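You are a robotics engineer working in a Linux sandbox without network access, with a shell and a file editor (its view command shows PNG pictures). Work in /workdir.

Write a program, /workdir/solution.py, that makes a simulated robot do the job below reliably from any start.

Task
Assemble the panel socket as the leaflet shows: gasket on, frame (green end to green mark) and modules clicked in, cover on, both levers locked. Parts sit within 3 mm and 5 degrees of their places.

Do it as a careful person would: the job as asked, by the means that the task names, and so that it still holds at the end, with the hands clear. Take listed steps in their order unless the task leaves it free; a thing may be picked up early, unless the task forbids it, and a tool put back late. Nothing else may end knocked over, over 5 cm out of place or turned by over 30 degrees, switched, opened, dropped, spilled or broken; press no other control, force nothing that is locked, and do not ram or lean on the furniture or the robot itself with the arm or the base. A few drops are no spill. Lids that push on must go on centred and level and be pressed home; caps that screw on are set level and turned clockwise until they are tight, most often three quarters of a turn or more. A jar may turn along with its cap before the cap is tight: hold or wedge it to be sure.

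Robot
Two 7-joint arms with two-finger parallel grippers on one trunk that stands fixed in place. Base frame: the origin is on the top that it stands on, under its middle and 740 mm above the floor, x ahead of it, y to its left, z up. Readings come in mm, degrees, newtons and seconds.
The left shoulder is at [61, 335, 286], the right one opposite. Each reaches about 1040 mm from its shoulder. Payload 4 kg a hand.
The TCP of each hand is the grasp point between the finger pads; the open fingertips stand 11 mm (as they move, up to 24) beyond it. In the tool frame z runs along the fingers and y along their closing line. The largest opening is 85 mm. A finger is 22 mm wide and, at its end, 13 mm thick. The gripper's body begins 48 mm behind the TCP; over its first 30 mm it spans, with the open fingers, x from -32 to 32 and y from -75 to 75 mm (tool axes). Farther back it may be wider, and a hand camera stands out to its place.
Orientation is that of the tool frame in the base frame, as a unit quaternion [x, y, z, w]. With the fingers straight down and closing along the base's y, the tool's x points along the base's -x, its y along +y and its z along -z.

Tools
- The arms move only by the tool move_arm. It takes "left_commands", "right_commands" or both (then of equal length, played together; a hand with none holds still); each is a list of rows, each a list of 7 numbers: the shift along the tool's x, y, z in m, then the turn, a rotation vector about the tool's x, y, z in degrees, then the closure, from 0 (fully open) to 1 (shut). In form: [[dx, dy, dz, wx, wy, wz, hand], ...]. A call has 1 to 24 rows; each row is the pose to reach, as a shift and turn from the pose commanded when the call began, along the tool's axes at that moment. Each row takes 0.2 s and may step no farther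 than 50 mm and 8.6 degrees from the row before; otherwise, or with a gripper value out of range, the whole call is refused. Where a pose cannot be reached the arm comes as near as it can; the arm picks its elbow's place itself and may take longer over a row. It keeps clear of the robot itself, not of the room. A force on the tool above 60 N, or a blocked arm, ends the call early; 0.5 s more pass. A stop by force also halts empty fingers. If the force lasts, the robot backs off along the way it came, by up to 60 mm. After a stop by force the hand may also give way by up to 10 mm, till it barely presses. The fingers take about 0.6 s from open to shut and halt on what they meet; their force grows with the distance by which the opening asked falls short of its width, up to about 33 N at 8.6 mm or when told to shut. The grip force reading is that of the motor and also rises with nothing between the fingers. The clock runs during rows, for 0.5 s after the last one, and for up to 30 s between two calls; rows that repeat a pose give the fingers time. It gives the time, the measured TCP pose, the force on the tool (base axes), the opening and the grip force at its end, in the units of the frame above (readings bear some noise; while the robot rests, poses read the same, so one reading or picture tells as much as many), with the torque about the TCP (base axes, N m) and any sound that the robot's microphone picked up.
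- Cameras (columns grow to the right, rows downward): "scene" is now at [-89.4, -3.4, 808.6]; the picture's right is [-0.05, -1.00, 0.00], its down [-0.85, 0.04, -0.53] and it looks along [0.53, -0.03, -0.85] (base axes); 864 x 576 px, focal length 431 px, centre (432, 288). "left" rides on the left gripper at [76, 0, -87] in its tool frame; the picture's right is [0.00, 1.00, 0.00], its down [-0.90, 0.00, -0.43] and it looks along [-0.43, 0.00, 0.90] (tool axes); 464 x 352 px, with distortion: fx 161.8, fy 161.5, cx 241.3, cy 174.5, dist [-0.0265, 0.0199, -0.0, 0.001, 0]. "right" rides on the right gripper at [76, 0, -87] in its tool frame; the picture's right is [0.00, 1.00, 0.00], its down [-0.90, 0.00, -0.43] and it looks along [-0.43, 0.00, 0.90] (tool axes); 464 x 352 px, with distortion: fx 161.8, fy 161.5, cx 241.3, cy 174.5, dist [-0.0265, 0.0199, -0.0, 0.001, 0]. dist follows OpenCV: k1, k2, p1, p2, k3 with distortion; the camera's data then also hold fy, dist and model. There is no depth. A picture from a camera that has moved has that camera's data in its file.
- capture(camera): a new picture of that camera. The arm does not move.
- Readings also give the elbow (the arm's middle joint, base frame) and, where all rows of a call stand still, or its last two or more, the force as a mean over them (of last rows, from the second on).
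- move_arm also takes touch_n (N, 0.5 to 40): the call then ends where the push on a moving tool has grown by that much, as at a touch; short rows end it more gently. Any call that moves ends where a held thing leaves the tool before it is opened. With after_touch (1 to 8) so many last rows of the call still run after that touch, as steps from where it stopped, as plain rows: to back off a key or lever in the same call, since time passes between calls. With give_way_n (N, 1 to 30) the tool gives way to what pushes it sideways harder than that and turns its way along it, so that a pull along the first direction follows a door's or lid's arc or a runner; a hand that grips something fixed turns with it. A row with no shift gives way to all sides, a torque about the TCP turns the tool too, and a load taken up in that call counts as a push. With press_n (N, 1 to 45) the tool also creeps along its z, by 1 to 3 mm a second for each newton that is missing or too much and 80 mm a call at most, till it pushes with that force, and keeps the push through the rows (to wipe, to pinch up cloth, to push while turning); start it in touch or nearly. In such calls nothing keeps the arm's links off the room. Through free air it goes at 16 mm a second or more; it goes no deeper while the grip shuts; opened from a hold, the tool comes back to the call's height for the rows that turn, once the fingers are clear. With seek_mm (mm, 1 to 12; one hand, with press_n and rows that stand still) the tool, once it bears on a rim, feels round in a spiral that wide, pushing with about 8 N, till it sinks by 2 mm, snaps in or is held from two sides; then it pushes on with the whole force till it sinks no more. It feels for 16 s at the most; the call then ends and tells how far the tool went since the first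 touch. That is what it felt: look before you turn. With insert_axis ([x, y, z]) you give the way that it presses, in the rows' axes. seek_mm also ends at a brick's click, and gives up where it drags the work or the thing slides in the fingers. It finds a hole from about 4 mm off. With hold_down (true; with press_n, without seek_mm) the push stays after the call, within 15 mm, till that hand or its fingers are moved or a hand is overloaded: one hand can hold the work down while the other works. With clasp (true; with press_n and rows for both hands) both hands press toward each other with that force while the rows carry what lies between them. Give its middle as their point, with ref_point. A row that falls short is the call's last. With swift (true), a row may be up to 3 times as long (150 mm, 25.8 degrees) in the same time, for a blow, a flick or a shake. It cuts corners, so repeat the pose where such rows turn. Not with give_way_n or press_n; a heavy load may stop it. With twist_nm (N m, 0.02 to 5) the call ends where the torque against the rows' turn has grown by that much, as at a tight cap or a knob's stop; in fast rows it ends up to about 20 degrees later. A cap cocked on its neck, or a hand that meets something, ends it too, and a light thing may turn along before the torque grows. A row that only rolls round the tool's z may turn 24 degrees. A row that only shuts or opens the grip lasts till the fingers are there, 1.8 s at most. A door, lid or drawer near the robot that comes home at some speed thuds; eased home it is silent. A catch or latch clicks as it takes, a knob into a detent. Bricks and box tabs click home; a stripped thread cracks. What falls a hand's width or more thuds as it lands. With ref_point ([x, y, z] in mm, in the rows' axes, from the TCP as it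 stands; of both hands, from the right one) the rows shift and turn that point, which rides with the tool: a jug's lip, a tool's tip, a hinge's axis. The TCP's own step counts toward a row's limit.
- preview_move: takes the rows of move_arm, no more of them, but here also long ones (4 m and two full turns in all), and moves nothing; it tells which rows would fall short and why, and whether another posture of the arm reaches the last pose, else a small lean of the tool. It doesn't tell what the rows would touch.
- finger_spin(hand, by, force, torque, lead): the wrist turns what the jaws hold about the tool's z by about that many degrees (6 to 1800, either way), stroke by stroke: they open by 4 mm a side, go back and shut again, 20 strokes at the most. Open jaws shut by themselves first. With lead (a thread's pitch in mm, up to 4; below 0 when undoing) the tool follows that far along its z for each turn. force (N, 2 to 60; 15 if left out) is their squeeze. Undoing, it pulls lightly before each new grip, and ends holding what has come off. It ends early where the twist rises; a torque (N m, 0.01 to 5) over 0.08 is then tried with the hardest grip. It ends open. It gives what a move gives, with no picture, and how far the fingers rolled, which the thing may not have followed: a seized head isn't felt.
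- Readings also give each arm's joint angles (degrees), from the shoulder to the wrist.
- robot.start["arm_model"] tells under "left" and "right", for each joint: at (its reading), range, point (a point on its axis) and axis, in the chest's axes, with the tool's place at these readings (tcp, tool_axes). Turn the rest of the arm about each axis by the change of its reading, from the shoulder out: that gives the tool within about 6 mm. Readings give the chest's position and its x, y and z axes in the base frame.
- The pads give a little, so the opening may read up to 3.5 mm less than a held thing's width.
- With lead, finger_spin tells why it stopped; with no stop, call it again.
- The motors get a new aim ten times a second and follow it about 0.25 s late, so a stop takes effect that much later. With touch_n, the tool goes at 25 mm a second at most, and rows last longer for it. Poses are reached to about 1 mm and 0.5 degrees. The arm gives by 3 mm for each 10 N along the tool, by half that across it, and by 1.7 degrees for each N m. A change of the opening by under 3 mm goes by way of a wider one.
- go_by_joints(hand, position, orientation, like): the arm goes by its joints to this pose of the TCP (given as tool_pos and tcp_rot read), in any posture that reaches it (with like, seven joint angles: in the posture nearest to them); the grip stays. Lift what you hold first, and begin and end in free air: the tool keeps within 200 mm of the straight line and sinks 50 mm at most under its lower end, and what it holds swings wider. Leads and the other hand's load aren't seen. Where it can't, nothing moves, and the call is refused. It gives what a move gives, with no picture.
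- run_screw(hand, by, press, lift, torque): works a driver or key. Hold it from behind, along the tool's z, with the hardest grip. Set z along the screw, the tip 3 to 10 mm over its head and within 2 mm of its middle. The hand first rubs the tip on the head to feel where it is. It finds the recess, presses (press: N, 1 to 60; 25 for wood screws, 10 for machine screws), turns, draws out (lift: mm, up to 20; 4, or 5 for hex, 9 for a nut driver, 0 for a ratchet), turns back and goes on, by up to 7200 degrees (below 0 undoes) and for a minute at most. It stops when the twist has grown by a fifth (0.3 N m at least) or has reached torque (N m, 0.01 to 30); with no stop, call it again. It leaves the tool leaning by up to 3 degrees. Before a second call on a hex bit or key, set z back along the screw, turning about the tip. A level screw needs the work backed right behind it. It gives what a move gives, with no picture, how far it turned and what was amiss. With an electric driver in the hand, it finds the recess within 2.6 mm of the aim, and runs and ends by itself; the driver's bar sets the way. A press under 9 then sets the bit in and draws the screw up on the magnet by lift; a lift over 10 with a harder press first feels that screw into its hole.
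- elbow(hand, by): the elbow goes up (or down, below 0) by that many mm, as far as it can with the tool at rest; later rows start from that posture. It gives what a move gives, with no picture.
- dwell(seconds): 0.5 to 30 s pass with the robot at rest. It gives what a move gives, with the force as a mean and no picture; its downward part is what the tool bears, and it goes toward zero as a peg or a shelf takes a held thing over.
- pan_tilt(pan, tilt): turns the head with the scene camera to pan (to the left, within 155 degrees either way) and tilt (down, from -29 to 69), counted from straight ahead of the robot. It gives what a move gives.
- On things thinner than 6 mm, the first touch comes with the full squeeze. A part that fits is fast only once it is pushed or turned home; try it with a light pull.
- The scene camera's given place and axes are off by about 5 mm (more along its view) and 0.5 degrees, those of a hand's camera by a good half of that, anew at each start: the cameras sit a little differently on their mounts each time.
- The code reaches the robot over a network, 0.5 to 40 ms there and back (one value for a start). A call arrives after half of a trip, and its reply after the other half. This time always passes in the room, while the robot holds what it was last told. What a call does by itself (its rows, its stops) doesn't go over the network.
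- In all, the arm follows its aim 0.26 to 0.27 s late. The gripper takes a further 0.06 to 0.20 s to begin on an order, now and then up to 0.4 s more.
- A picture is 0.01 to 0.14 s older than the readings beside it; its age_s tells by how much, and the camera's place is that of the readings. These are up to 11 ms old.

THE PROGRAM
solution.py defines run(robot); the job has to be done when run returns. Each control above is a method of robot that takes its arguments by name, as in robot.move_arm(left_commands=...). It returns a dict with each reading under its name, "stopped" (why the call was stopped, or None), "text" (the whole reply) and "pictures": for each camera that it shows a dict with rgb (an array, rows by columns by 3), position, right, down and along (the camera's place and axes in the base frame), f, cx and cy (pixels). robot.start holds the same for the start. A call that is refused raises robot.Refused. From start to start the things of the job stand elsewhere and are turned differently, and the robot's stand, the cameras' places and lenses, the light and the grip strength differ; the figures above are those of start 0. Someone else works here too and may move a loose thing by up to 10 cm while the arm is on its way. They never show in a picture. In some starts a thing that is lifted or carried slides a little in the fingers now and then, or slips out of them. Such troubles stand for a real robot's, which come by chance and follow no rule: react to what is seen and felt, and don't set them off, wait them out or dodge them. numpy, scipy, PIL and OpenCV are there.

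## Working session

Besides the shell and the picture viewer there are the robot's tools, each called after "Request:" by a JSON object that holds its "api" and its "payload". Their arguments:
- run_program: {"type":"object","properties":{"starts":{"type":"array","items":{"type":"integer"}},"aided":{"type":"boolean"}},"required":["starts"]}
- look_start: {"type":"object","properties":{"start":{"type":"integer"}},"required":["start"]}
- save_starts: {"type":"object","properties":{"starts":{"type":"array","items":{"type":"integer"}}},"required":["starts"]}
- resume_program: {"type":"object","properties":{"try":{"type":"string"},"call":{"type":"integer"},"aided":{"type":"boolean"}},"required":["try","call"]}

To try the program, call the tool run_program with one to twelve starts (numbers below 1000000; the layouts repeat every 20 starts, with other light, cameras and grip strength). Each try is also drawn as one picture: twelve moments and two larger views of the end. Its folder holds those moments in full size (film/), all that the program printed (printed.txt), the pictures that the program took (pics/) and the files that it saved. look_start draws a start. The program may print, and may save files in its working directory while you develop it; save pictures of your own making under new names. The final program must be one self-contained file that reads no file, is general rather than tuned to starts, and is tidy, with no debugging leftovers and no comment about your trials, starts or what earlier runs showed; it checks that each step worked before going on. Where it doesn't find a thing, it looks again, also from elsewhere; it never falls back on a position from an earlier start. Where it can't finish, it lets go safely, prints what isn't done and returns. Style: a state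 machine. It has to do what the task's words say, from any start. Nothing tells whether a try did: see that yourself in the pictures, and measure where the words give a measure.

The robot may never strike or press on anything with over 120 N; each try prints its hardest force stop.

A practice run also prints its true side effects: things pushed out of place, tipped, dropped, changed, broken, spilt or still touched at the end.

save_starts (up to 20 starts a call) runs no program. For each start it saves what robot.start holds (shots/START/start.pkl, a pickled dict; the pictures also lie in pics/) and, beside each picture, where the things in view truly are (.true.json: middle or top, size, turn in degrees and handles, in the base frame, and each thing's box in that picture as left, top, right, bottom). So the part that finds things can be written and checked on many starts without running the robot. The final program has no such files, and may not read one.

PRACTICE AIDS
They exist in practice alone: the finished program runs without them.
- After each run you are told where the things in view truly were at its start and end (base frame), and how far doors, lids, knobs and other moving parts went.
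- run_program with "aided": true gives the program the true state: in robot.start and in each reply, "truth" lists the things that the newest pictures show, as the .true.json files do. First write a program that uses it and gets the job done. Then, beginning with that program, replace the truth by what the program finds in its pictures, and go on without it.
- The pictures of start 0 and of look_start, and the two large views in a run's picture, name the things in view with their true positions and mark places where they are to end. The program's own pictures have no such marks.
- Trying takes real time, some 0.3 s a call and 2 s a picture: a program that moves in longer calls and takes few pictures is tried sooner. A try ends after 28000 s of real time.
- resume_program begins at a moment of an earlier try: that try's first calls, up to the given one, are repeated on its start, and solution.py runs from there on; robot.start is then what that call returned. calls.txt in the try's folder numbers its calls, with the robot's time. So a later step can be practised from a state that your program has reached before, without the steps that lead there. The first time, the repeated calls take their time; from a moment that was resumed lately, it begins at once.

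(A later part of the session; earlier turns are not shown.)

```bash
cd /workdir; cat src/c_vision.py
```

```text
# ======================================================================== pictures

NOMINAL_MOUNT = shift(76.3, 0, -86.4) @ turn(-25.54 * Y) @ turn(90 * Z)

COLOURS = {  # ranges of hue, saturation and brightness
    "orange": ((12, 34), (0.45, 1), (0.55, 2)),
    "yellow": ((44, 64), (0.45, 1), (0.6, 2)),
    "green": ((95, 155), (0.35, 1), (0.2, 2)),
    "blue": ((200, 222), (0.42, 1), (0.78, 2)),
    "navy": ((210, 235), (0.35, 1), (0.25, 0.72)),
    "purple": ((252, 290), (0.28, 1), (0.45, 2)),
    "white": ((0, 360), (0, 0.16), (0.82, 2)),
    "grey": ((0, 360), (0, 0.14), (0.62, 0.9)),
    "metal": ((0, 360), (0, 0.16), (0.5, 2)),
    "slate": ((0, 360), (0, 0.2), (0.38, 0.64)),
    "shade": ((0, 360), (0, 0.25), (0.15, 0.72)),
    "black": ((0, 360), (0, 1), (0, 0.5)),
}


def ramp(values, low, high):
    return np.clip((values - low) / (high - low), 0, 1)


def band(values, low, high, fade):
    return ramp(values, low - fade, low) * ramp(-values, -high - fade, -high)


class View:
    """A picture with its camera. A hand camera's pose follows from the tool's pose and its mount."""

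    def __init__(self, picture, arm=None):
        self.rgb = picture["rgb"].astype(np.float32)
        self.focal = np.array([picture["f"], picture.get("fy", picture["f"])])
        self.centre = np.array([picture["cx"], picture["cy"]])
        self.lens = picture.get("dist", np.zeros(5))
        self.maps = {}
        self.arm = arm
        if arm:
            self.tool = arm.pose
            self.hand = Body(gripper_solids(arm.width)[:10], self.tool)
        else:
            self.hand = None
            self.placed = shift(picture["position"])
            axes = np.column_stack([picture["right"], picture["down"], picture["along"]])
            self.placed[:3, :3] = Rotation.from_matrix(axes).as_matrix()

    @property
    def camera(self):
        return self.tool @ self.arm.mount if self.arm else self.placed

    def project(self, points):
        """Pixel coordinates (column, row); what lies outside the lens's field lands far off the picture."""
        local = apply(inverse(self.camera), points)
        depth = np.maximum(local[..., 2], 1.0)
        x, y = np.clip(local[..., 0] / depth, -3, 3), np.clip(local[..., 1] / depth, -3, 3)
        k1, k2, p1, p2, k3 = self.lens
        r2 = np.minimum(x * x + y * y, 4.0)
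        scale = np.where(local[..., 2] > 1, 1 + r2 * (k1 + r2 * (k2 + r2 * k3)), 1e3)
        bent = np.stack([x * scale + 2 * p1 * x * y + p2 * (r2 + 2 * x * x),
                         y * scale + p1 * (r2 + 2 * y * y) + 2 * p2 * x * y], axis=-1)
        return bent * self.focal + self.centre - 0.5

    def inside(self, pixels, border=3):
        limit = np.array(self.rgb.shape[1::-1]) - 1 - border
        return ((pixels > border) & (pixels < limit)).all(axis=-1)

    def shows(self, points, others):
        """Which points lie in the picture with neither the hand nor another thing in front."""
        eye = self.camera[:3, 3]
        shown = self.inside(self.project(points))
        for body in [*others, *([self.hand] if self.hand else [])]:
            shown &= ~body.hides(points, eye, 0.8)
        return shown

    @cached_property
    def open(self):
        """1 where the picture shows the room, 0 on the hand and at the border."""
        mask = np.zeros(self.rgb.shape[:2], np.float32)
        mask[2:-2, 2:-2] = 1
        for solid in self.hand.solids if self.hand else []:
            outline = np.clip(self.project(apply(self.tool, corners(solid))), -999, 999)
            cv2.fillConvexPoly(mask, cv2.convexHull(outline.astype(np.int32)), 0)
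        return cv2.erode(mask, np.ones((5, 5)))

    def ignore(self, points):
        """Takes the pixels round these points out of all searches."""
        pixels = self.project(points)
        columns, rows = pixels[self.inside(pixels, 0)].round().astype(int).T
        mask = np.ones_like(self.open)
        mask[rows, columns] = 0
        self.open *= cv2.erode(mask, np.ones((7, 7)))

    @cached_property
    def tones(self):
        """Hue, saturation and brightness, with the table counted as white."""
        pixels = self.rgb[::3, ::3][self.open[::3, ::3] > 0]
        pale = pixels[np.ptp(pixels, axis=1) < 0.25 * pixels.max(axis=1)]
        table = np.median(pale[pale.sum(axis=1) >= np.percentile(pale.sum(axis=1), 40)], axis=0)
        smooth = cv2.GaussianBlur(self.rgb, (0, 0), 0.7)
        hue, saturation, brightness = cv2.split(cv2.cvtColor(smooth / table, cv2.COLOR_RGB2HSV))
        glare = 0.13 * ramp(table.min(), 236, 252) * (smooth.max(axis=2) < 252)
        return hue, saturation, brightness * (1 - glare)

    @cached_property
    def grain(self):
        """The strength (up to 1) and the doubled angle of the edge at each pixel, as a vector."""
        smooth = cv2.GaussianBlur(self.rgb, (0, 0), 0.7)
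        dx, dy = cv2.Sobel(smooth, -1, 1, 0) / 8, cv2.Sobel(smooth, -1, 0, 1) / 8
        energy = (dx * dx + dy * dy).mean(axis=2)
        level = energy + 0.3 * cv2.dilate(energy, np.ones((5, 5))) + 5
        return np.dstack([(dx * dx - dy * dy).mean(axis=2), 2 * (dx * dy).mean(axis=2)]) / level[..., None]

    @cached_property
    def busy(self):
        """How much edges of several directions meet round each pixel, from 0 to 1."""
        strength = cv2.GaussianBlur(np.linalg.norm(self.grain, axis=2), (0, 0), 6)
        mixed = strength - np.linalg.norm(cv2.GaussianBlur(self.grain, (0, 0), 6), axis=2)
        return ramp(mixed, 0.02, 0.25)

    def edge_map(self, blur):
        if blur not in self.maps:
            self.maps[blur] = cv2.GaussianBlur(self.grain, (0, 0), blur) * np.hypot(1, blur * 0.8)
        return self.maps[blur]

    def paint(self, colour):
        """How much each pixel is of the named colour, from 0 to 1."""
        if colour not in self.maps:
            hue, saturation, brightness = self.tones
            if colour == "print":
                share = ramp(cv2.GaussianBlur(np.linalg.norm(self.grain, axis=2), (0, 0), 4), 0.1, 0.3)
            elif colour == "ink":
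                share = ramp(-cv2.GaussianBlur(brightness, (0, 0), 1.5), -0.85, -0.65) * self.paint("print")
            elif colour == "cord":  # thin, and darker than what lies on both sides
                beside = cv2.morphologyEx(brightness, cv2.MORPH_CLOSE, np.ones((9, 9))) + 1e-3
                share = ramp(1 - brightness / beside, 0.1, 0.35) * ramp(0.35 * beside - brightness, -0.2, -0.1)
            elif colour == "barred":
                share = ramp(cv2.GaussianBlur(self.paint("black"), (0, 0), 3), 0.1, 0.35) * self.paint("print")
            else:
                hues, saturations, brightnesses = COLOURS[colour]
                share = band(hue, *hues, 8) * band(saturation, *saturations, 0.1) * band(brightness, *brightnesses, 0.1)
            self.maps[colour] = share.astype(np.float32)
        return self.maps[colour]

    def smear(self, colour, blur):
        """The colour's share; that of thin lines is widened, so that a pose which is a little off still meets them."""
        if colour != "cord":
            return self.paint(colour)
        if (colour, blur) not in self.maps:
            self.maps[colour, blur] = np.minimum(cv2.GaussianBlur(self.paint(colour), (0, 0), blur) * np.hypot(1, blur / 2), 1)
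        return self.maps[colour, blur]

    def edges_of(self, shape, pose, others):
        """The edge points that show: their indices, places, pixels and inward normals in the picture."""
        eye = self.camera[:3, 3]
        facing = np.einsum("nfk,nk->nf", shape.faces, unit(apply(inverse(pose), eye) - shape.point))
        outline = (facing.max(axis=1) > 0.03) & (facing.min(axis=1) < 0.03)
        crease = (facing.min(axis=1) > 0.12) & ~shape.outline_only
        index = np.flatnonzero(outline | crease)
        points = apply(pose, shape.point[index])
        keep = self.shows(points, others) & ~Body(shape.solids, pose).hides(points, eye, -0.6)
        index, points = index[keep], points[keep]
        pixels = self.project(points)
        run = self.project(points + shape.along[index] @ pose[:3, :3].T) - pixels
        normals = unit(run[:, ::-1] * [1, -1])
        inward = self.project(points + shape.inward[index] @ pose[:3, :3].T) - pixels
        normals *= np.where((inward * normals).sum(axis=1) < 0, -1, 1)[:, None]
        return index, points, pixels, normals

    def find_edges(self, pixels, normals, contrast, reach):
        """For each pixel, the offset along its normal of the likeliest edge nearby, and that edge's strength."""
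        steps = np.arange(-reach - 1, reach + 1.01, 0.25)
        lines = pixels[:, None] + steps[:, None] * normals[:, None]
        sideways = normals[:, None, ::-1] * [1, -1]
        profile = np.mean([sample(self.rgb, lines + k * sideways) for k in (-1, 0, 1)], axis=0)
        change = profile[:, 6:] - profile[:, :-6]
        steps = steps[3:-3]
        slope = np.linalg.norm(change, axis=2)
        peak = (slope[:, 1:-1] >= slope[:, :-2]) & (slope[:, 1:-1] > slope[:, 2:])
        peak &= change[:, 1:-1].sum(axis=2) * contrast[:, None] >= 0
        strength = np.where(peak, slope[:, 1:-1], 0)
        best = np.argmax(np.sqrt(strength) * np.exp(-(steps[1:-1] / reach) ** 2), axis=1)
        rows = np.arange(len(best))
        before, top, after = (slope[rows, best + k] for k in range(3))
        between = np.clip(0.5 * (before - after) / (before - 2 * top + after - 1e-6), -1, 1)
        return steps[best + 1] + 0.25 * between, strength[rows, best]

    def slopes(self, points, normals):
        """How many pixels each point moves along its normal for a millimetre along each base axis."""
        pixels = self.project(points)
        return np.column_stack([((self.project(points + 0.1 * axis) - pixels) * normals).sum(axis=1) * 10
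                                for axis in (X, Y, Z)])


def sample(image, pixels):
    """Bilinear values of an image at a 2D array of pixel coordinates."""
    return cv2.remap(image, pixels.astype(np.float32), None, cv2.INTER_LINEAR, borderMode=cv2.BORDER_REPLICATE)


# ======================================================================== fitting shapes to pictures

FREE = np.array([20, 20, 20, 20, 20, 20.0])
LEVEL = np.array([20, 20, 0.05, 0.02, 0.02, 20])
MOUNT_SPREAD = np.array([3, 3, 5, 0.4, 0.4, 0.4])
FROM_COARSE = (24, 20, 16, 12, 10, 8, 6, 4, 3, 2, 2, 1.5)


@dataclass
class Fit:
    pose: np.ndarray
    support: float
    enclosure: float


def fit_shape(shape, pose, views, spread=FREE, others=(), reaches=(4, 3, 2, 2, 1.5), prior=None, axes=np.eye(3),
              calibrate=None):
    """Moves the shape till its edges lie on those in the pictures.

    spread is how far (mm, degrees, in the given axes) it is expected to be from the prior pose. With
    calibrate, that arm's camera mount is fitted as well. support is the share of edge points that were
    met, and enclosure tells whether these lie on several sides of the shape.
    """
    prior = pose if prior is None else prior
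    stiffness = np.zeros((12, 12))
    stiffness[:3, :3] = stiffness[3:6, 3:6] = axes.T
    stiffness[:6] /= spread[:, None]
    stiffness[6:, 6:] = np.diag(1 / MOUNT_SPREAD)
    for reach in reaches:
        middle = apply(pose, shape.middle)
        rows, offsets, strengths, sides = [], [], [], []
        for view in views:
            index, points, pixels, normals = view.edges_of(shape, pose, others)
            if len(index) == 0:
                continue
            offset, strength = view.find_edges(pixels, normals, shape.contrast[index], reach)
            slopes = view.slopes(points, normals)
            row = np.zeros((len(index), 12))
            row[:, :3], row[:, 3:6] = slopes, np.radians(np.cross(points - middle, slopes))
            if calibrate and view.arm is calibrate:
                camera = view.camera
                row[:, 6:9] = -slopes @ camera[:3, :3]
                row[:, 9:] = -np.radians(np.cross(points - camera[:3, 3], slopes)) @ camera[:3, :3]
            rows.append(row)
            offsets.append(offset)
            strengths.append(strength)
            sides.append(unit(slopes * [1, 1, 0]))
        if not rows:
            return Fit(pose, 0.0, 0.0)
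        rows, offsets = np.vstack(rows), np.concatenate(offsets)
        trust = np.clip((np.concatenate(strengths) - 4) / 12, 0, 1)
        drift = np.zeros(12)
        drift[:6] = [*(middle - apply(prior, shape.middle)), *rotvec_between(prior, pose)]
        if calibrate:
            moved = inverse(NOMINAL_MOUNT) @ calibrate.mount
            drift[6:] = [*moved[:3, 3], *rotvec_between(np.eye(4), moved)]
        step = np.zeros(12)
        for scale in (reach / 2, reach / 3, reach / 4, reach / 4):
            weights = 0.5 * trust / (1 + ((offsets - rows @ step) / scale) ** 2)
            step = np.linalg.solve(rows.T @ (weights[:, None] * rows) + stiffness.T @ stiffness,
                                   rows.T @ (weights * offsets) - stiffness.T @ stiffness @ drift)
        pose = shift(step[:3]) @ turn_about(middle, step[3:6]) @ pose
        if calibrate:
            calibrate.mount = calibrate.mount @ shift(step[6:9]) @ turn(step[9:])
    met = trust * np.exp(-((offsets - rows @ step) / 0.9) ** 2)
    level = [axis for axis in pose[:3, :3].T if abs(axis[2]) < abs(pose[2, :3]).max()]
    on_side = np.maximum(np.vstack(sides) @ np.transpose([*level, *np.negative(level)]) - 0.4, 0)
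    by_side = np.sort(met @ on_side / (on_side.sum(axis=0) + 1))
    return Fit(pose, float(met.mean()), float(min(1, by_side[1] / 0.45)))
```

```bash
cd /workdir; cat src/d_finding.py
```

```text
# ======================================================================== finding things

TALLEST_THING, TALLEST_PART, TALLEST_FALLEN_PART = 275.0, 60.0, 140.0


@dataclass(eq=False)
class Kind:
    """A sort of thing: how it looks, and how it may rest."""
    name: str
    shape: Shape
    colour: str
    grid: float  # the step of the search for it
    rests: tuple = (np.eye(4),)  # its poses on the table
    loose: bool = False
    rolls: tuple = (0,)  # how it may lean on something else
    repeat: tuple = ()  # the shift after which its pattern looks nearly the same
    grip_span: float = 0.27  # how far off its middle it may be gripped, as a share of its length
    full_turn: float = 180.0

    @property
    def is_module(self):
        return self.shape in (MODULE, SIGNAL_MODULE)

    def turns(self):
        return np.arange(0, self.full_turn, min(180 * self.grid / self.shape.size, 22.5))


@dataclass(eq=False)
class Thing:
    kind: Kind
    pose: np.ndarray
    rating: float = 1.0
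    fitted: bool = False

    @property
    def body(self):
        return Body(self.kind.shape.solids, self.pose)

    @property
    def middle(self):
        return apply(self.pose, self.kind.shape.middle)


def best_of(things):
    return max(things, key=lambda thing: thing.rating)


def resting(shape, rotvec=(0, 0, 0), height=0.0):
    """The shape turned about its middle and set down at that height over the origin."""
    pose = turn(rotvec) @ shift(-shape.middle)
    return shift(0, 0, height - Body(shape.solids, pose).lowest()) @ pose


def levelled(shape, pose, floor=0.0):
    """The pose, tipped about the shape's middle onto its lowest face and set down at that height."""
    up = max([*pose[:3, :3].T, *-pose[:3, :3].T], key=lambda axis: axis[2])
    pose = turn_about(apply(pose, shape.middle), unit(np.cross(up, Z)) * np.degrees(np.arccos(min(up[2], 1)))) @ pose
    return shift(0, 0, floor - Body(shape.solids, pose).lowest()) @ pose


def turned_over(part, step):
    """The part's pose, turned about its x by each multiple of the step, with its underside at the same height."""
    shape = part.kind.shape
    ways = [part.pose @ turn_about(shape.middle, angle * X) for angle in range(0, 360, step)]
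    return [shift(0, 0, part.body.lowest() - Body(shape.solids, way).lowest()) @ way for way in ways]


def rate(kind, poses, views, others, blur):
    """For each pose, how well the pictures show the kind's colour and how well its edges, from 0 to 1."""
    shape, turns, origins = kind.shape, poses[:, :3, :3], poses[:, :3, 3]
    pick = slice(None, None, len(shape.point) // 64 + 1)
    upward = np.maximum(turns[:, 2] @ shape.swatch_face.T - 0.3, 0)
    used = upward.any(axis=0)
    colours = shape.swatch_colour[used]
    swatches, points, ahead = (local @ turns.transpose(0, 2, 1) + origins[:, None] for local in
                               (shape.swatch[used], shape.point[pick], (shape.point + shape.along)[pick]))
    prominence = upward[:, used, None] * np.exp(swatches[..., 2:] / 8)
    tops = (swatches * prominence).sum(axis=1) / (prominence.sum(axis=1) + 1e-9)
    sums = np.zeros((4, len(poses)))
    for view in views:
        seen = view.shows(tops, others)
        if not seen.any():
            continue
        eye = np.einsum("hji,hj->hi", turns[seen], view.camera[:3, 3] - origins[seen])
        sight = unit(eye - shape.middle)
        worth = (200 / np.linalg.norm(eye, axis=1)[:, None]) ** 2
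        pixels = view.project(swatches[seen])
        weight = worth * sample(view.open, pixels) * upward[seen][:, used]
        weight *= np.maximum(sight @ shape.swatch_face[used].T, 0)
        share = sum(sample(view.smear(name or kind.colour, blur), pixels) * (colours == name) for name in set(colours))
        sums[:2, seen] += (weight * share).sum(axis=1), weight.sum(axis=1)
        facing = [eye @ face.T > (face * shape.point[pick]).sum(axis=1) for face in shape.faces[pick].transpose(1, 0, 2)]
        pixels = view.project(points[seen])
        run = view.project(ahead[seen]) - pixels
        dx, dy = run[..., 0], run[..., 1]
        length = np.hypot(dx, dy) + 1e-6
        grain = sample(view.edge_map(blur), pixels)
        answer = (grain[..., 0] * (dy * dy - dx * dx) - grain[..., 1] * 2 * dx * dy) / length ** 2
        shown = (facing[0] ^ facing[1]) + 0.5 * (facing[0] & facing[1] & ~shape.outline_only[pick])
        weight = worth * sample(view.open, pixels) * shown * length / length.max(axis=1, keepdims=True)
        sums[2:, seen] += (weight * answer).sum(axis=1), weight.sum(axis=1)
    return sums[0] / (sums[1] + 0.1), np.maximum(sums[2] / (sums[3] + 1), 0)


def likelihood(kind, poses, views, others, blur, prior=1.0):
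    """How well the pictures show a thing at each of the poses. A loose part can't be sunk in the table."""
    lowest = (poses[:, 2, :3] @ kind.shape.corners.T).min(axis=1) + poses[:, 2, 3]
    scores = prior * (ramp(lowest, -10, -2) if kind.loose else np.ones(len(poses)))
    possible = np.flatnonzero(scores)
    for first in range(0, len(possible), 1000):
        batch = possible[first:first + 1000]
        colour, edges = rate(kind, poses[batch], views, others, blur)
        scores[batch] *= colour * (edges + 0.1)
    return scores


def varied(shape, poses, steps):
    """The poses, each shifted and turned about the shape's middle by its row of six numbers."""
    result = np.tile(np.eye(4), (len(steps), 1, 1))
    result[:, :3, :3] = Rotation.from_rotvec(steps[:, 3:], degrees=True).as_matrix() @ poses[..., :3, :3]
    result[:, :3, 3] = poses[..., :3, 3] + steps[:, :3] + (poses - result)[:, :3, :3] @ shape.middle
    return result


def blobs(kind, rest, views, others, middle, radius, count):
    """The places where the kind's colour shows best in its form, with edges round it, at the height of its top."""
    cell, shape = 3.0, kind.shape
    span = np.arange(-radius - shape.size / 2, radius + shape.size / 2, cell)
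    swatches = apply(rest, shape.swatch[shape.swatch_face @ rest[2, :3] > 0.7])
    rim = apply(rest, shape.point[(shape.faces @ rest[2, :3]).max(axis=1) > 0.7])
    rim = rim[::len(rim) // 24 + 1]
    grid = np.dstack(np.meshgrid(span + middle[0], span + middle[1], swatches[:, 2].mean()))
    sums = np.zeros((4, len(span), len(span)), np.float32)
    shares = [sample(view.paint(kind.colour), view.project(grid)) for view in views]
    hit = sum(shares, sums[0]) > 0.05
    for view, share in zip(views, shares):
        pixels = view.project(grid)
        weight = sample(view.open, pixels) * (200 / np.linalg.norm(grid - view.camera[:3, 3], axis=2)) ** 2
        weight[hit] *= view.shows(grid[hit], others)
        busy = sample(view.busy, pixels) if kind.is_module else 1
        sharp = sample(np.linalg.norm(view.edge_map(2.5), axis=2), pixels)
        sums += weight * share * busy, weight * sharp, weight * share, weight
    reach = int(shape.size / cell) + 5
    inner, edges, outer = (np.pad(cv2.GaussianBlur(total / (sums[3] + 0.02), (0, 0), 1.2), reach) for total in sums[:3])

    def match(image, points, yaw):
        shifts = np.round(apply(turn(yaw * Z), points)[:, :2] / cell).astype(int) + reach
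        return sum(image[y:y + len(span), x:x + len(span)] for x, y in shifts) / len(shifts)

    promise = np.max([match(inner, swatches, yaw) * (0.3 + match(edges, rim, yaw))
                      * (1 - 0.6 * match(outer, rim + 15 * unit(rim * [1, 1, 0]), yaw) if shape is MODULE else 1)
                      for yaw in kind.turns()], axis=0)
    around = np.ones((int(shape.size / 4 / cell) * 2 + 3,) * 2)
    peaks = (promise >= cv2.dilate(promise, around)) & (promise > 0.03) & (np.hypot(span, span[:, None]) <= radius)
    return grid[peaks][np.argsort(-promise[peaks])[:count]] * [1, 1, 0]


def first_guesses(kind, views, others, middle, radius, count):
    """Round each blob, the likeliest poses on a coarse grid of places and turns; the best ones first."""
    steps = [shift(x * kind.grid, y * kind.grid, 0) for x in range(-2, 3) for y in range(-2, 3) if abs(x * y) < 4]
    guesses = []
    for rest in kind.rests:
        pattern = np.array([step @ turn(yaw * Z) for step in steps for yaw in kind.turns()])
        for place in blobs(kind, rest, views, others, middle, radius, 2 * count):
            scores = likelihood(kind, shift(place) @ pattern @ rest, views, others, 2.5)
            best = shift(place) @ pattern[np.argmax(scores)]
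            for roll in kind.rolls:
                rolled = resting(kind.shape, roll * X, rest[2, 3]) if roll else rest
                poses = best @ np.array(steps) @ rolled
                scores = likelihood(kind, poses, views, others, 2.5)
                if scores.max() > 0.05:
                    rough = fit_thing(kind, poses[np.argmax(scores)], views, others, LEVEL / 4, reaches=(4, 3, 2))
                    guesses.append((scores.max() * (rough.rating + 0.1), poses[np.argmax(scores)]))
    guesses.sort(key=lambda guess: -guess[0])
    return [pose for score, pose in guesses[:count] if score > 0.15 * guesses[0][0]]


def obstacles(kind, others):
    """The bodies that a thing of this kind can't be sunk in; a module may be in a pocket of the frame."""
    return [body for body in others if not (kind.is_module and body.solids is FRAME.solids)]


def restfulness(kind, poses, others):
    """For each pose, from 0 to 1, how well a part there touches the table or a low thing without being sunk in it."""
    shape = kind.shape
    rim = np.vstack([shape.corners, shape.point[::len(shape.point) // 24 + 1]])
    points = rim @ poses[:, :3, :3].transpose(0, 2, 1) + poses[:, None, :3, 3]
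    least = points[..., 2].min(axis=1)
    for body in obstacles(kind, others):
        for solid in body.solids if body.highest() < TALLEST_FALLEN_PART else ():
            outside = np.abs(apply(inverse(body.pose), points) - solid.mean(axis=0)) - np.ptp(solid, axis=0) / 2
            least = np.minimum(least, outside.max(axis=2).min(axis=1))
    return ramp(least, -10, -3) * ramp(-least, -25, -10)


def tumbled_guesses(kind, views, others, middle, radius, count):
    """Poses of any tilt and height, drawn where the pictures agree on the kind's colour and then varied."""
    shape, random = kind.shape, np.random.default_rng(0)
    cue = "green" if shape is FRAME else ""
    cloud = random.uniform([-radius, -radius, 0], [radius, radius, 135], (500, 500, 3)) + middle * [1, 1, 0]
    sums = np.zeros((2, 500, 500), np.float32)
    for view in views:
        pixels = view.project(cloud)
        weight = sample(view.open, pixels) * [view.shows(row, others) for row in cloud]
        busy = sample(view.busy, pixels) if shape is SIGNAL_MODULE else 1
        sums += weight * busy * sample(view.paint(cue or kind.colour), pixels), weight
    odds = (sums[0] / (sums[1] + 1)).ravel().astype(float) ** 5 + 1e-12
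    anchors = random.choice(shape.swatch[shape.swatch_colour == cue], 40000)
    poses = np.tile(np.eye(4), (len(anchors), 1, 1))
    poses[:, :3, :3] = Rotation.from_quat(random.normal(size=(len(anchors), 4))).as_matrix()
    poses[:, :3, 3] = (random.choice(cloud.reshape(-1, 3), len(anchors), p=odds / odds.sum())
                       - np.einsum("nij,nj->ni", poses[:, :3, :3], anchors))
    scores = likelihood(kind, poses, views, others, 4, restfulness(kind, poses, others))
    for kept, size, blur in ((300, 1, 4), (200, 0.7, 2.5), (120, 0.5, 2.5), (60, 0.3, 1.5), (40, 0.2, 1.5)):
        steps = random.normal(0, size * np.repeat([5, 200 / np.sqrt(shape.size * 10)], 3), (kept, 30, 6))
        steps[:, 0] = 0
        poses = varied(shape, np.repeat(poses[np.argsort(-scores)[:kept]], 30, axis=0), steps.reshape(-1, 6))
        scores = likelihood(kind, poses, views, others, blur, restfulness(kind, poses, others))
        best = scores.reshape(kept, 30).argmax(axis=1) + 30 * np.arange(kept)
        poses, scores = poses[best], scores[best]
    guesses = []
    for pose in poses[np.argsort(-scores)]:
        outline = apply(pose, shape.corners)
        if all(np.linalg.norm(outline[:, None] - other, axis=2).min(axis=1).max() > 6 for _, other in guesses):
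            guesses.append((pose, outline))
    return [pose for pose, _ in guesses[:count]]


def close_in(kind, pose, views, others, spread):
    """Draws poses round the given one, again and again round the best of them."""
    random = np.random.default_rng(0)
    mean, cover = np.zeros(6), np.diag(spread ** 2)
    for blur in (2.5, 2.5, 2.5, 1.5, 1.5, 1.5, 0.8, 0.8):
        draws = random.multivariate_normal(mean, cover, 120, method="cholesky")
        order = np.argsort(-likelihood(kind, varied(kind.shape, pose, draws), views, others, blur))[:14]
        steps = draws[order] - mean
        mean, cover = draws[order].mean(axis=0), 0.25 * cover + 0.75 * steps.T @ steps / len(steps)
    return varied(kind.shape, pose, mean[None])[0]


def spill(kind, pose, views, others):
    """How much of the kind's colour shows just outside its outline."""
    shares = []
    for view in views:
        _, _, pixels, normals = view.edges_of(kind.shape, pose, others)
        outline = cv2.convexHull(view.project(apply(pose, kind.shape.corners)).astype(np.float32))
        beside = [point for point in pixels - 4 * normals if cv2.pointPolygonTest(outline, point, True) < -3]
        shares += list(sample(view.paint(kind.colour), np.array([beside]))[0]) if beside else []
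    return float(np.mean(shares)) if shares else 0.0


def fit_thing(kind, pose, views, others, spread, **options):
    """The thing whose edges lie nearest to this pose, rated from 0 to 1."""
    fit = fit_shape(kind.shape, pose, views, spread, others, **{"reaches": (3, 2, 2, 1.5), **options})
    colour = rate(kind, fit.pose[None], views, others, 0.8)[0][0]
    if kind.shape is MODULE:
        colour *= 1 - spill(kind, fit.pose, views, others)
    gap = min((Body(kind.shape.shell, fit.pose).gap(body) for body in obstacles(kind, others)), default=0)
    return Thing(kind, fit.pose, float(colour * fit.support * fit.enclosure * ramp(gap, -15, -3)))


def best_repeat(thing, views, others, spread):
    """The thing, or a better fit some repeats of its pattern to either side."""
    for side in (-1, 1) if thing.kind.repeat else ():
        for _ in range(3):
            rival = fit_thing(thing.kind, thing.pose @ shift(side * np.array(thing.kind.repeat)), views, others, spread)
            if rival.rating <= thing.rating:
                break
            thing = rival
    return thing


def floors_round(body, others):
    """The heights at which a body may stand: the table's, and the tops of the boxes close to it."""
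    boxes = [Body(solid[None], other.pose) for other in others if other.gap(body) < 6 for solid in other.solids]
    return {0} | {round(near.highest()) for near in boxes if near.gap(body) < 6}


def refine(kind, pose, views, others):
    """The thing that the pictures show near this pose; unless they show it leaning, it stands level."""
    views = [view for view in views if view.shows(apply(pose, kind.shape.point[::7]), []).any()]

    def best_near(start, spread):
        thing = fit_thing(kind, close_in(kind, start, views, others, spread), views, others, spread * 1.5)
        return best_repeat(thing, views, others, spread * 1.5)

    level_spread = np.array([kind.grid * 0.7] * 2 + [0.03, 0.02, 0.02, 6])
    if not kind.loose:
        return best_near(pose, level_spread)
    free_spread = np.maximum(level_spread, [0, 0, 5, 6, 6, 0])
    free = best_near(pose, free_spread)
    propped = any(free.body.gap(body) < 3 for body in others)
    if propped:
        free = best_of([free, fit_thing(kind, pose, views, others, FREE / 3), best_near(free.pose, free_spread * 1.4),
                        fit_thing(kind, pose, views, others, FREE, reaches=FROM_COARSE[-6:])])
    poses = [levelled(kind.shape, free.pose, floor) for floor in floors_round(free.body, others)]
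    poses = [pose for pose in poses if distance(pose, free.pose) < 12 and angle_between(pose, free.pose) < 22]
    if not poses:
        return free
    level = best_of([fit_thing(kind, pose, views, others, LEVEL) for pose in poses]
                    + [best_near(pose, level_spread) for pose in poses])
    if propped:
        free = best_of([free, fit_thing(kind, level.pose, views, others, FREE / 3)])
    leans = angle_between(free.pose, levelled(kind.shape, free.pose)) > 2.5 or distance(free.pose, level.pose) > 5
    return free if leans and level.rating < (0.88 if propped else 0.6) * free.rating else level


def find(kind, views, others, middle, radius, count=4, guesses=()):
    """What may be things of this kind round a place, the best first."""
    guesses = [*guesses, *first_guesses(kind, views, others, middle, radius, count)]
    found = []
    for thing in sorted((refine(kind, pose, views, others) for pose in guesses), key=lambda thing: -thing.rating):
        if all(np.linalg.norm(thing.middle - other.middle) > 14 and thing.body.gap(other.body) > -4 for other in found):
            found.append(thing)
    return found


def find_leaflet(views, socket):
    """The leaflet stands somewhere round the socket and faces it."""
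    poses = np.array([socket.pose @ turn(yaw * Z) @ shift(x, y, 0) @ LEAFLET_KIND.rests[0] for yaw in range(0, 360, 6)
                      for x in range(-160, 161, 20) for y in range(140, 341, 20)])
    scores = likelihood(LEAFLET_KIND, poses, views, [], 2.5)
    return best_of(refine(LEAFLET_KIND, pose, views, []) for pose in poses[np.argsort(-scores)[:4]])


def patch_of(thing, points, face, views, others):
    """For each picture that shows it well, the pixels of a patch on one of the thing's faces."""
    points, face = apply(thing.pose, points), thing.pose[:3, :3] @ face
    return [(view, view.project(points)[None]) for view in views
            if unit(view.camera[:3, 3] - points.mean(axis=0)) @ face > 0.4 and view.shows(points, others).all()]


def holes_on(part, views, others):
    """How spotted the face is that the part's pose takes for its top; None where no picture shows it."""
    span = part.kind.shape.span
    long, short = (X, Y) if span[0] > span[1] else (Y, X)
    steps = np.linspace(-0.385, 0.385, int(long @ span * 0.8))
    points = [span * (step * long + side * short + Z) for step in steps for side in np.linspace(-0.24, 0.24, 5)]
    trend = np.vander(steps, 3)
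    spots = []
    for view, pixels in patch_of(part, points, Z, views, others):
        lines = sample(view.rgb, pixels).reshape(len(steps), -1)
        rest = lines - trend @ np.linalg.lstsq(trend, lines, rcond=None)[0]
        spots.append(rest.reshape(-1, 3).std(axis=0).max() / lines.reshape(-1, 3).mean(axis=0).max())
    return max(spots, default=None)


def green_at(pose, views, others):
    """How green the +x end of a frame at this pose is."""
    points = apply(pose, [(x, y, z) for x in (52, 56) for y in (-3, 0, 3) for z in (14, 18, 22)])
    shares = []
    for view in views:
        pixels = view.project(points)[view.shows(points, others)]
        shares += list(sample(view.paint("green"), pixels[None])[0]) if len(pixels) else []
    return float(np.mean(shares)) if shares else 0.0


def lever_reach(end, view):
    """How far out a lever's bar stands against the table, seen from over the cover's end."""
    xs = np.arange(70, 96, 0.25)
    points = apply(end, [[(x, y, LOCKED_BAR[2]) for x in xs] for y in range(-20, 21, 5)])
    return xs[np.argmax(np.gradient(sample(view.rgb, view.project(points)).mean(axis=(0, 2))))]


def marked_kind(socket, slot_x, views):
    """The kind of module whose colour the plate shows beside a slot; None where no picture shows it."""
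    points = [(slot_x + x, MARK_Y + y, MARK_Z) for x in (-3, 0, 3) for y in (-3, 0, 3)]
    patches = patch_of(socket, points, Z, views, [Body(SOCKET.solids[2:], socket.pose)])
    return max(MODULE_KINDS, key=lambda kind: sum(
        sample(view.paint(kind.colour), pixels).mean() for view, pixels in patches)) if patches else None


SOCKET_KIND = Kind("socket", SOCKET, "navy", 10, full_turn=360)
LEAFLET_KIND = Kind("leaflet", LEAFLET, "ink", 20, (shift(0, 0, 4.3) @ turn(60 * X),), repeat=(LEAFLET_COLUMN, 0, 0))
BOARD_KIND = Kind("board", BOARD, "yellow", 12)
STAND_KIND = Kind("stand", STAND, "slate", 12)
GASKET_KIND = Kind("gasket", GASKET, "cord", 6, (shift(0, 0, 9),), loose=True, grip_span=0.19)
FRAME_KIND = Kind("frame", FRAME, "barred", 6, (shift(0, 0, 4),), loose=True, rolls=(0, -20, 20),
                  repeat=(17.5, 0, 0), grip_span=0.38)
COVER_KIND = Kind("cover", COVER, "grey", 7, (shift(0, 0, 4),), loose=True, rolls=(0, -16, 16),
                  grip_span=0.19)
MODULE_RESTS = (np.eye(4), resting(MODULE, 90 * Y))
MODULE_KINDS = [Kind(colour + " module", MODULE, colour, 5, MODULE_RESTS, loose=True)
                for colour in ("orange", "yellow", "blue", "purple")]
MODULE_KINDS += [Kind("white module", SIGNAL_MODULE, "white", 5, MODULE_RESTS, loose=True, repeat=(0, HOLE_PITCH, 0))]
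```

```bash
cd /workdir; cat src/e_arm.py src/f_cell.py
```

```text
# ======================================================================== arms

FULL_OPENING = 85.0
DOWN = turn(180 * Y)
UPPER_ARM, FOREARM, WRIST_TO_TCP = 421.0, 314.0, 310.0
NEAREST_WRIST, FARTHEST_WRIST = 262.0, 700.0
FOREARM_SPACE = np.array([box(380, 380, (-50, 100))])


class Trouble(Exception):
    """A step didn't work."""


def heading_of(tool):
    """The yaw of a hand that points more or less down; at zero its camera is on the robot's side."""
    r = (tool @ DOWN)[:3, :3]
    return float(np.degrees(np.arctan2(r[1, 0] - r[0, 1], r[0, 0] + r[1, 1])))


def in_steps(start, waypoints, step=40.0):
    """The poses along straight lines through the waypoints, as close together as the rows of a move."""
    poses = []
    for end in waypoints:
        count = int(max(distance(start, end) / step, angle_between(start, end) / 8.0)) + 1
        poses += [blend(start, end, k / count) for k in range(1, count + 1)]
        start = end
    return poses


class Arm:
    """One arm: its readings, the pose it was last told to take, and its camera's mount."""

    def __init__(self, robot, side):
        self.robot, self.side = robot, side
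        self.sign = 1 if side == "left" else -1
        self.mount = NOMINAL_MOUNT
        self.shoulder = np.array([60.0, self.sign * 330.0, robot.start["chest position"][2]])
        self.home = flat(*self.shoulder[:2], 380, self.sign * 65) @ flat(400, 0, 0, self.sign * 90) @ DOWN
        self.heard_snap = False
        self.bumps = 0
        self.read(robot.start)
        self.aim = self.pose
        self.opening = min(self.width, FULL_OPENING)

    def read(self, reply):
        self.pose = pose_of(reply[self.side + "_tool_pos"], Rotation.from_quat(reply[self.side + "_tcp_rot"]))
        self.width = reply[self.side + "_width"]
        self.force = np.array(reply.get(self.side + "_mean force", reply[self.side + "_force"]))
        self.heard_snap |= "snap" in str(reply.get("heard"))
        return reply

    def rest(self):
        return self.read(self.robot.dwell(seconds=0.5))

    def picture(self):
        self.rest()
        return View(self.robot.capture(camera=self.side)["pictures"][self.side], self)

    def commands(self, poses):
        """The rows for these poses. Their rotation vectors go on past half a turn instead of flipping."""
        closure = float(np.clip(1 - self.opening / FULL_OPENING, 0, 1))
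        rows, last = [], np.zeros(3)
        for pose in poses:
            step = inverse(self.aim) @ pose
            rotvec = rotvec_between(np.eye(4), step)
            last = min((rotvec + whole * unit(rotvec) for whole in (0, -360, 360)),
                       key=lambda way: np.linalg.norm(way - last))
            rows.append([*map(float, step[:3, 3] / 1000), *map(float, last), closure])
        return {self.side + "_commands": rows}

    def move(self, *waypoints, opening=None, step=40.0, hold=0, **options):
        """Goes through the waypoints in straight lines. Tells whether it got through without a stop."""
        self.opening = self.opening if opening is None else opening
        poses = in_steps(self.aim, waypoints or [self.aim], step)
        poses += poses[-1:] * hold
        for first in range(0, len(poses), 24):
            batch = poses[first:first + 24]
            leeway = 15 + 0.03 * distance(self.aim, batch[-1])
            reply = self.read(self.robot.move_arm(**self.commands(batch), **options))
            self.aim = pose_of(batch[-1][:3, 3], Rotation.from_matrix(batch[-1][:3, :3]))
            if reply["stopped"] or distance(self.aim, self.pose) > leeway:
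                self.bumps += "passed its limit" in str(reply["stopped"])
                self.aim = self.pose
                return False
        return True

    def travel(self, poses, opening):
        """A move through free air, where the readings tell truly what pose the arm has been told to take."""
        if not self.move(*poses, opening=opening, hold=1):
            raise Trouble(f"the {self.side} arm was stopped on its way")
        if distance(self.aim, self.pose) > 2.5 or angle_between(self.aim, self.pose) > 1.2:
            self.aim = self.pose
            self.move(poses[-1], hold=1)

    def can_follow(self, path, then=()):
        """Asks the robot whether the arm can go along the path from where it is, and on through a few more poses."""
        poses = path[::-(len(path) // (24 - len(then)) + 1)][::-1] + list(then)
        reply = self.robot.preview_move(**self.commands(poses))
        return self.side + " hand would fall short" not in reply

    def settle(self, target, tolerance=0.6, tries=6):
        """Works the tool onto the target by its readings, against the friction in the joints."""
        for attempt in range(tries):
            error = target[:3, 3] - self.pose[:3, 3]
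            if np.linalg.norm(error * [1, 1, 0.5]) < tolerance and angle_between(self.pose, target) < 0.5:
                return
            gain = 0.9 if attempt == 0 else 0.6
            nudge = turn_about(self.aim[:3, 3], 0.6 * rotvec_between(self.pose, target))
            self.move(shift(gain * error) @ nudge @ self.aim, hold=1, touch_n=10)

    def seek(self, force):
        """Presses straight down, feeling round for a way in."""
        self.move(press_n=force, seek_mm=4, insert_axis=(-self.aim[2, :3]).tolist())
        self.aim = self.pose

    def unfold(self):
        """Brings the arm into its plain posture, elbow up, at a high place out of the way."""
        self.read(self.robot.go_by_joints(
            hand=self.side, position=self.home[:3, 3].tolist(),
            orientation=Rotation.from_matrix(self.home[:3, :3]).as_quat().tolist(),
            like=[-65.0, 10.0, 0.0, 80.0, 0.0, 90.0, 90.0]))
        self.aim = self.home

    def to_wrist(self, pose):
        return apply(pose, -WRIST_TO_TCP * Z) - self.shoulder

    def azimuth(self, pose):
        dx, dy, _ = self.to_wrist(pose)
        return float(np.degrees(np.arctan2(dy, dx)))

    def winding(self, pose):
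        """The hand's heading against the arm's own, counted from the middle of the last joint's range."""
        return (heading_of(pose) - self.azimuth(pose)) % 360 - 180

    def strain(self, pose):
        """How awkward the pose is for this arm in its plain posture: 0 at ease, above 1 out of reach."""
        line = self.to_wrist(pose)
        length = np.linalg.norm(line)
        along = min((FOREARM ** 2 - UPPER_ARM ** 2 + length ** 2) / (2 * length * FOREARM), 1)
        forearm = along * unit(line) - np.sqrt(1 - min(along ** 2, 1)) * unit(Z - unit(line)[2] * unit(line))
        bend = np.degrees(np.arccos(np.clip(forearm @ pose[:3, 2], -1, 1)))
        return float(max(0, (length - FARTHEST_WRIST) / 80 + 1, (NEAREST_WRIST - np.linalg.norm(line[:2])) / 60 + 1,
                         (bend - 90) / 20, (abs(self.winding(pose)) - 100) / 55, (abs(self.azimuth(pose)) - 90) / 30))

    def within_reach(self, pose):
        """The pose, shifted toward or away from the shoulder as far as its reach calls for."""
        line = self.to_wrist(pose)
        radius = np.linalg.norm(line[:2])
        limit = np.sqrt(max(FARTHEST_WRIST ** 2 - line[2] ** 2, NEAREST_WRIST ** 2))
        return shift(*line[:2] * (np.clip(radius, NEAREST_WRIST, limit) / radius - 1), 0) @ pose

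    def sweep(self, start, end):
        """Poses from start to end, turning the hand the way that the last joint allows."""
        headings = np.array([heading_of(start), heading_of(end)])
        wanted = self.winding(end) - self.winding(start) + self.azimuth(end) - self.azimuth(start)
        headings[1] += 360 * round((wanted - headings[1] + headings[0]) / 360)
        first, last = (turn_about(pose[:3, 3], -heading * Z) @ pose for pose, heading in zip((start, end), headings))
        turning = abs(headings[1] - headings[0]) + angle_between(first, last)
        poses = []
        for share in np.linspace(0, 1, int(max(distance(start, end) / 38, turning / 7.9)) + 2):
            pose = blend(first, last, share)
            poses.append(self.within_reach(turn_about(pose[:3, 3], np.interp(share, [0, 1], headings) * Z) @ pose))
        return poses


# ======================================================================== the work cell

ROUTE_HEIGHTS = (70, 95, 120, 155, 200, 250, 320)
LIFT = 50.0


class Cell:
    """What is known of the table, and the arms' ways over it. One arm works while the other waits at its home."""

    def __init__(self, robot):
        self.arms = [Arm(robot, side) for side in ("left", "right")]
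        self.things = []
        self.leaflet = None
        self.held = None  # a Thing whose pose is in the tool frame
        self.tried = []  # poses of the tool at which a grasp has been tried
        self.spots = []  # places where parts have been set down
        self.floor = TALLEST_THING  # below this height there may be things that aren't known yet

    def bodies(self, *without):
        return [ROBOT] + [thing.body for thing in self.things if thing not in without]

    def movers(self, tool, width):
        """The hand at this pose, and what it holds."""
        held = [Body(self.held.kind.shape.solids, tool @ self.held.pose)] if self.held else []
        return [Body(gripper_solids(width), tool), *held]

    def forearm_room(self, tool):
        """The gap between the leaflet and the space round the wrist in which the forearm may lie."""
        if not self.leaflet:
            return np.inf
        wrist = flat(*apply(tool, -WRIST_TO_TCP * Z), yaw_of(self.leaflet.pose))
        return Body(FOREARM_SPACE, wrist).gap(self.leaflet.body)

    def room(self, tool, width, bodies):
        """The narrowest gap round the forearm, the hand and its load at this pose."""
        return min(self.forearm_room(tool), *(min([mover.lowest() - self.floor] + [mover.gap(body) for body in bodies])
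                                              for mover in self.movers(tool, width)))

    def route(self, target, opening):
        """The lowest clear way of the working arm to the target: up, across and down. None where there is none."""
        arm, bodies = self.arm, self.bodies()
        widths = [arm.width] if self.held else [arm.width, opening]
        for berth, height in [(10, height) for height in ROUTE_HEIGHTS] + [(1, height) for height in ROUTE_HEIGHTS[3:]]:
            up, over = (shift(0, 0, max(0, height - min(mover.lowest() for mover in self.movers(pose, min(widths))))) @ pose
                        for pose in (arm.aim, target))
            across = arm.sweep(up, over)
            legs = ((across, berth), (in_steps(across[-1], [target]), 0),
                    (in_steps(arm.aim, across[:1]), min(0, self.room(arm.aim, max(widths), bodies) - 1)))
            passing = [mover for pose in across[1:-1] if self.leaflet for mover in self.movers(pose, max(widths))]
            if (all(self.room(pose, max(widths), bodies) > least for poses, least in legs for pose in poses)
                    and all(mover.gap(self.leaflet.body) > 35 for mover in passing)):
                return in_steps(arm.aim, [across[0], *across, across[-1], target])
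        return None

    def when_lifted(self, part, arm, tool, width):
        """The cell as it will be when an arm has taken the part with the tool at this pose, and lifted it."""
        later = copy(self)
        later.things = [thing for thing in self.things if thing is not part]
        later.held = Thing(part.kind, inverse(tool) @ part.pose)
        later.arm = copy(arm)
        later.arm.aim, later.arm.width = shift(0, 0, LIFT) @ tool, width
        return later

    def use(self, arm):
        if arm is not self.arm:
            self.park()
            self.arm = arm

    def park(self):
        """Takes the working arm home, where it gets back its plain posture."""
        arm = self.arm
        if distance(arm.aim, arm.home) < 20:
            return
        if not self.go(arm.home, FULL_OPENING):
            arm.move(arm.within_reach(at_height(arm.aim, max(arm.aim[2, 3], arm.home[2, 3]))), step=20)
            if arm.pose[2, 3] < TALLEST_THING + 60:
                raise Trouble(f"the {arm.side} arm has no way to its home")
        arm.unfold()

    def go(self, target, opening, then=()):
        """Takes the working arm to the target, if it can get there and on through the poses that follow."""
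        path = self.route(target, opening)
        if not path or not self.arm.can_follow(path, then):
            return False
        self.arm.travel(path, opening)
        return True

    def effort(self, arm, pose):
        """What it costs to bring an arm to a pose."""
        turning = abs(arm.winding(pose) - arm.winding(arm.aim)) / 250
        repeats = sum(distance(pose, tried) < 12 and abs(pose[:3, 1] @ tried[:3, 1]) > 0.98 for tried in self.tried)
        return arm.strain(pose) ** 2 + turning + 0.7 * (arm is not self.arm) + 1.5 * repeats

    def reach(self, options, opening):
        """Goes to the cheapest of the options (cost, arm, pose) that can be reached, and gives its pose or None."""
        options = sorted(((cost + self.effort(arm, pose), arm, pose) for cost, arm, pose in options
                          if arm.strain(pose) < 1), key=lambda option: option[0])
        tried = []
        for _, arm, pose in options:
            if tried.count(arm) < 5 and self.room(pose, opening, self.bodies()) > 8:
                tried.append(arm)
                self.use(arm)
                if self.go(pose, opening):
                    return pose
        return None

    def look(self, target, height, sideways=(0,), headings=range(0, 360, 30), arms=None, fault=lambda eye: 0):
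        """A list with a picture of a point, or an empty one. fault gives a cost for each place of the camera."""
        options = []
        for arm in arms or self.arms:
            level_axis = np.cross(Z, unit((target - arm.shoulder) * [1, 1, 0]))
            for lean, heading, side in itertools.product(range(-36, 37, 12), headings, sideways):
                pose = (shift(target) @ turn(lean * level_axis) @ turn(heading * Z)
                        @ shift(76 - 0.17 * height, side, height - 86) @ DOWN)
                if arm.strain(pose) < 1:
                    options.append((abs(lean) / 20 + fault((pose @ arm.mount)[:3, 3]), arm, pose))
        if self.reach(options, FULL_OPENING) is None:
            return []
        view = self.arm.picture()
        if self.leaflet:
            view.ignore(apply(self.leaflet.pose, LEAFLET_SHEET))
        return [view]

    def look_round(self, thing, height=170, count=2):
        """Pictures of a thing, from places apart where the least of it is hidden."""
        points = apply(thing.pose, thing.kind.shape.corners)
        others = [body for body in self.bodies(thing) if body.gap(thing.body) < 120]
        aside = height * count / (count + 6)
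        views = []

        def fault(eye):
            hidden = sum(body.hides(points, eye, -1.5).mean() for body in others)
            alike = sum(max(0, 1 - np.linalg.norm(eye - view.camera[:3, 3]) / (height / 2)) for view in views)
            return 3 * hidden + 4 * alike

        for _ in range(count):
            views += self.look(thing.middle, height, (-aside, aside), fault=fault)
        return views

    def look_from_all_sides(self, place, height, first_bearing):
        """Pictures of a place from five points of a ring."""
        aside, views = 0.5 * height, []
        for bearing in first_bearing + np.arange(0, 360, 72):
            wanted = place + apply(turn(bearing * Z), (aside, 0, height))
            views += self.look(place, height, (-aside, 0, aside), fault=lambda eye: np.linalg.norm(eye - wanted) / 25)
        return views

    def look_at_face(self, thing, face):
        """A picture of a thing, obliquely from the side to which one of its faces is turned."""
        points = thing.middle + (abs(face @ thing.pose[:3, :3]) @ thing.kind.shape.span / 2 + 3) * face + [-4 * Z, 4 * Z]
        others = self.bodies(thing)

        def fault(eye):
            hidden = sum(body.hides(points, eye, 1).mean() for body in others)
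            return 4 * hidden + 12 * max(0, 0.62 - unit(eye - thing.middle) @ face)

        return self.look(thing.middle, 170, (-130, 130), fault=fault)
```

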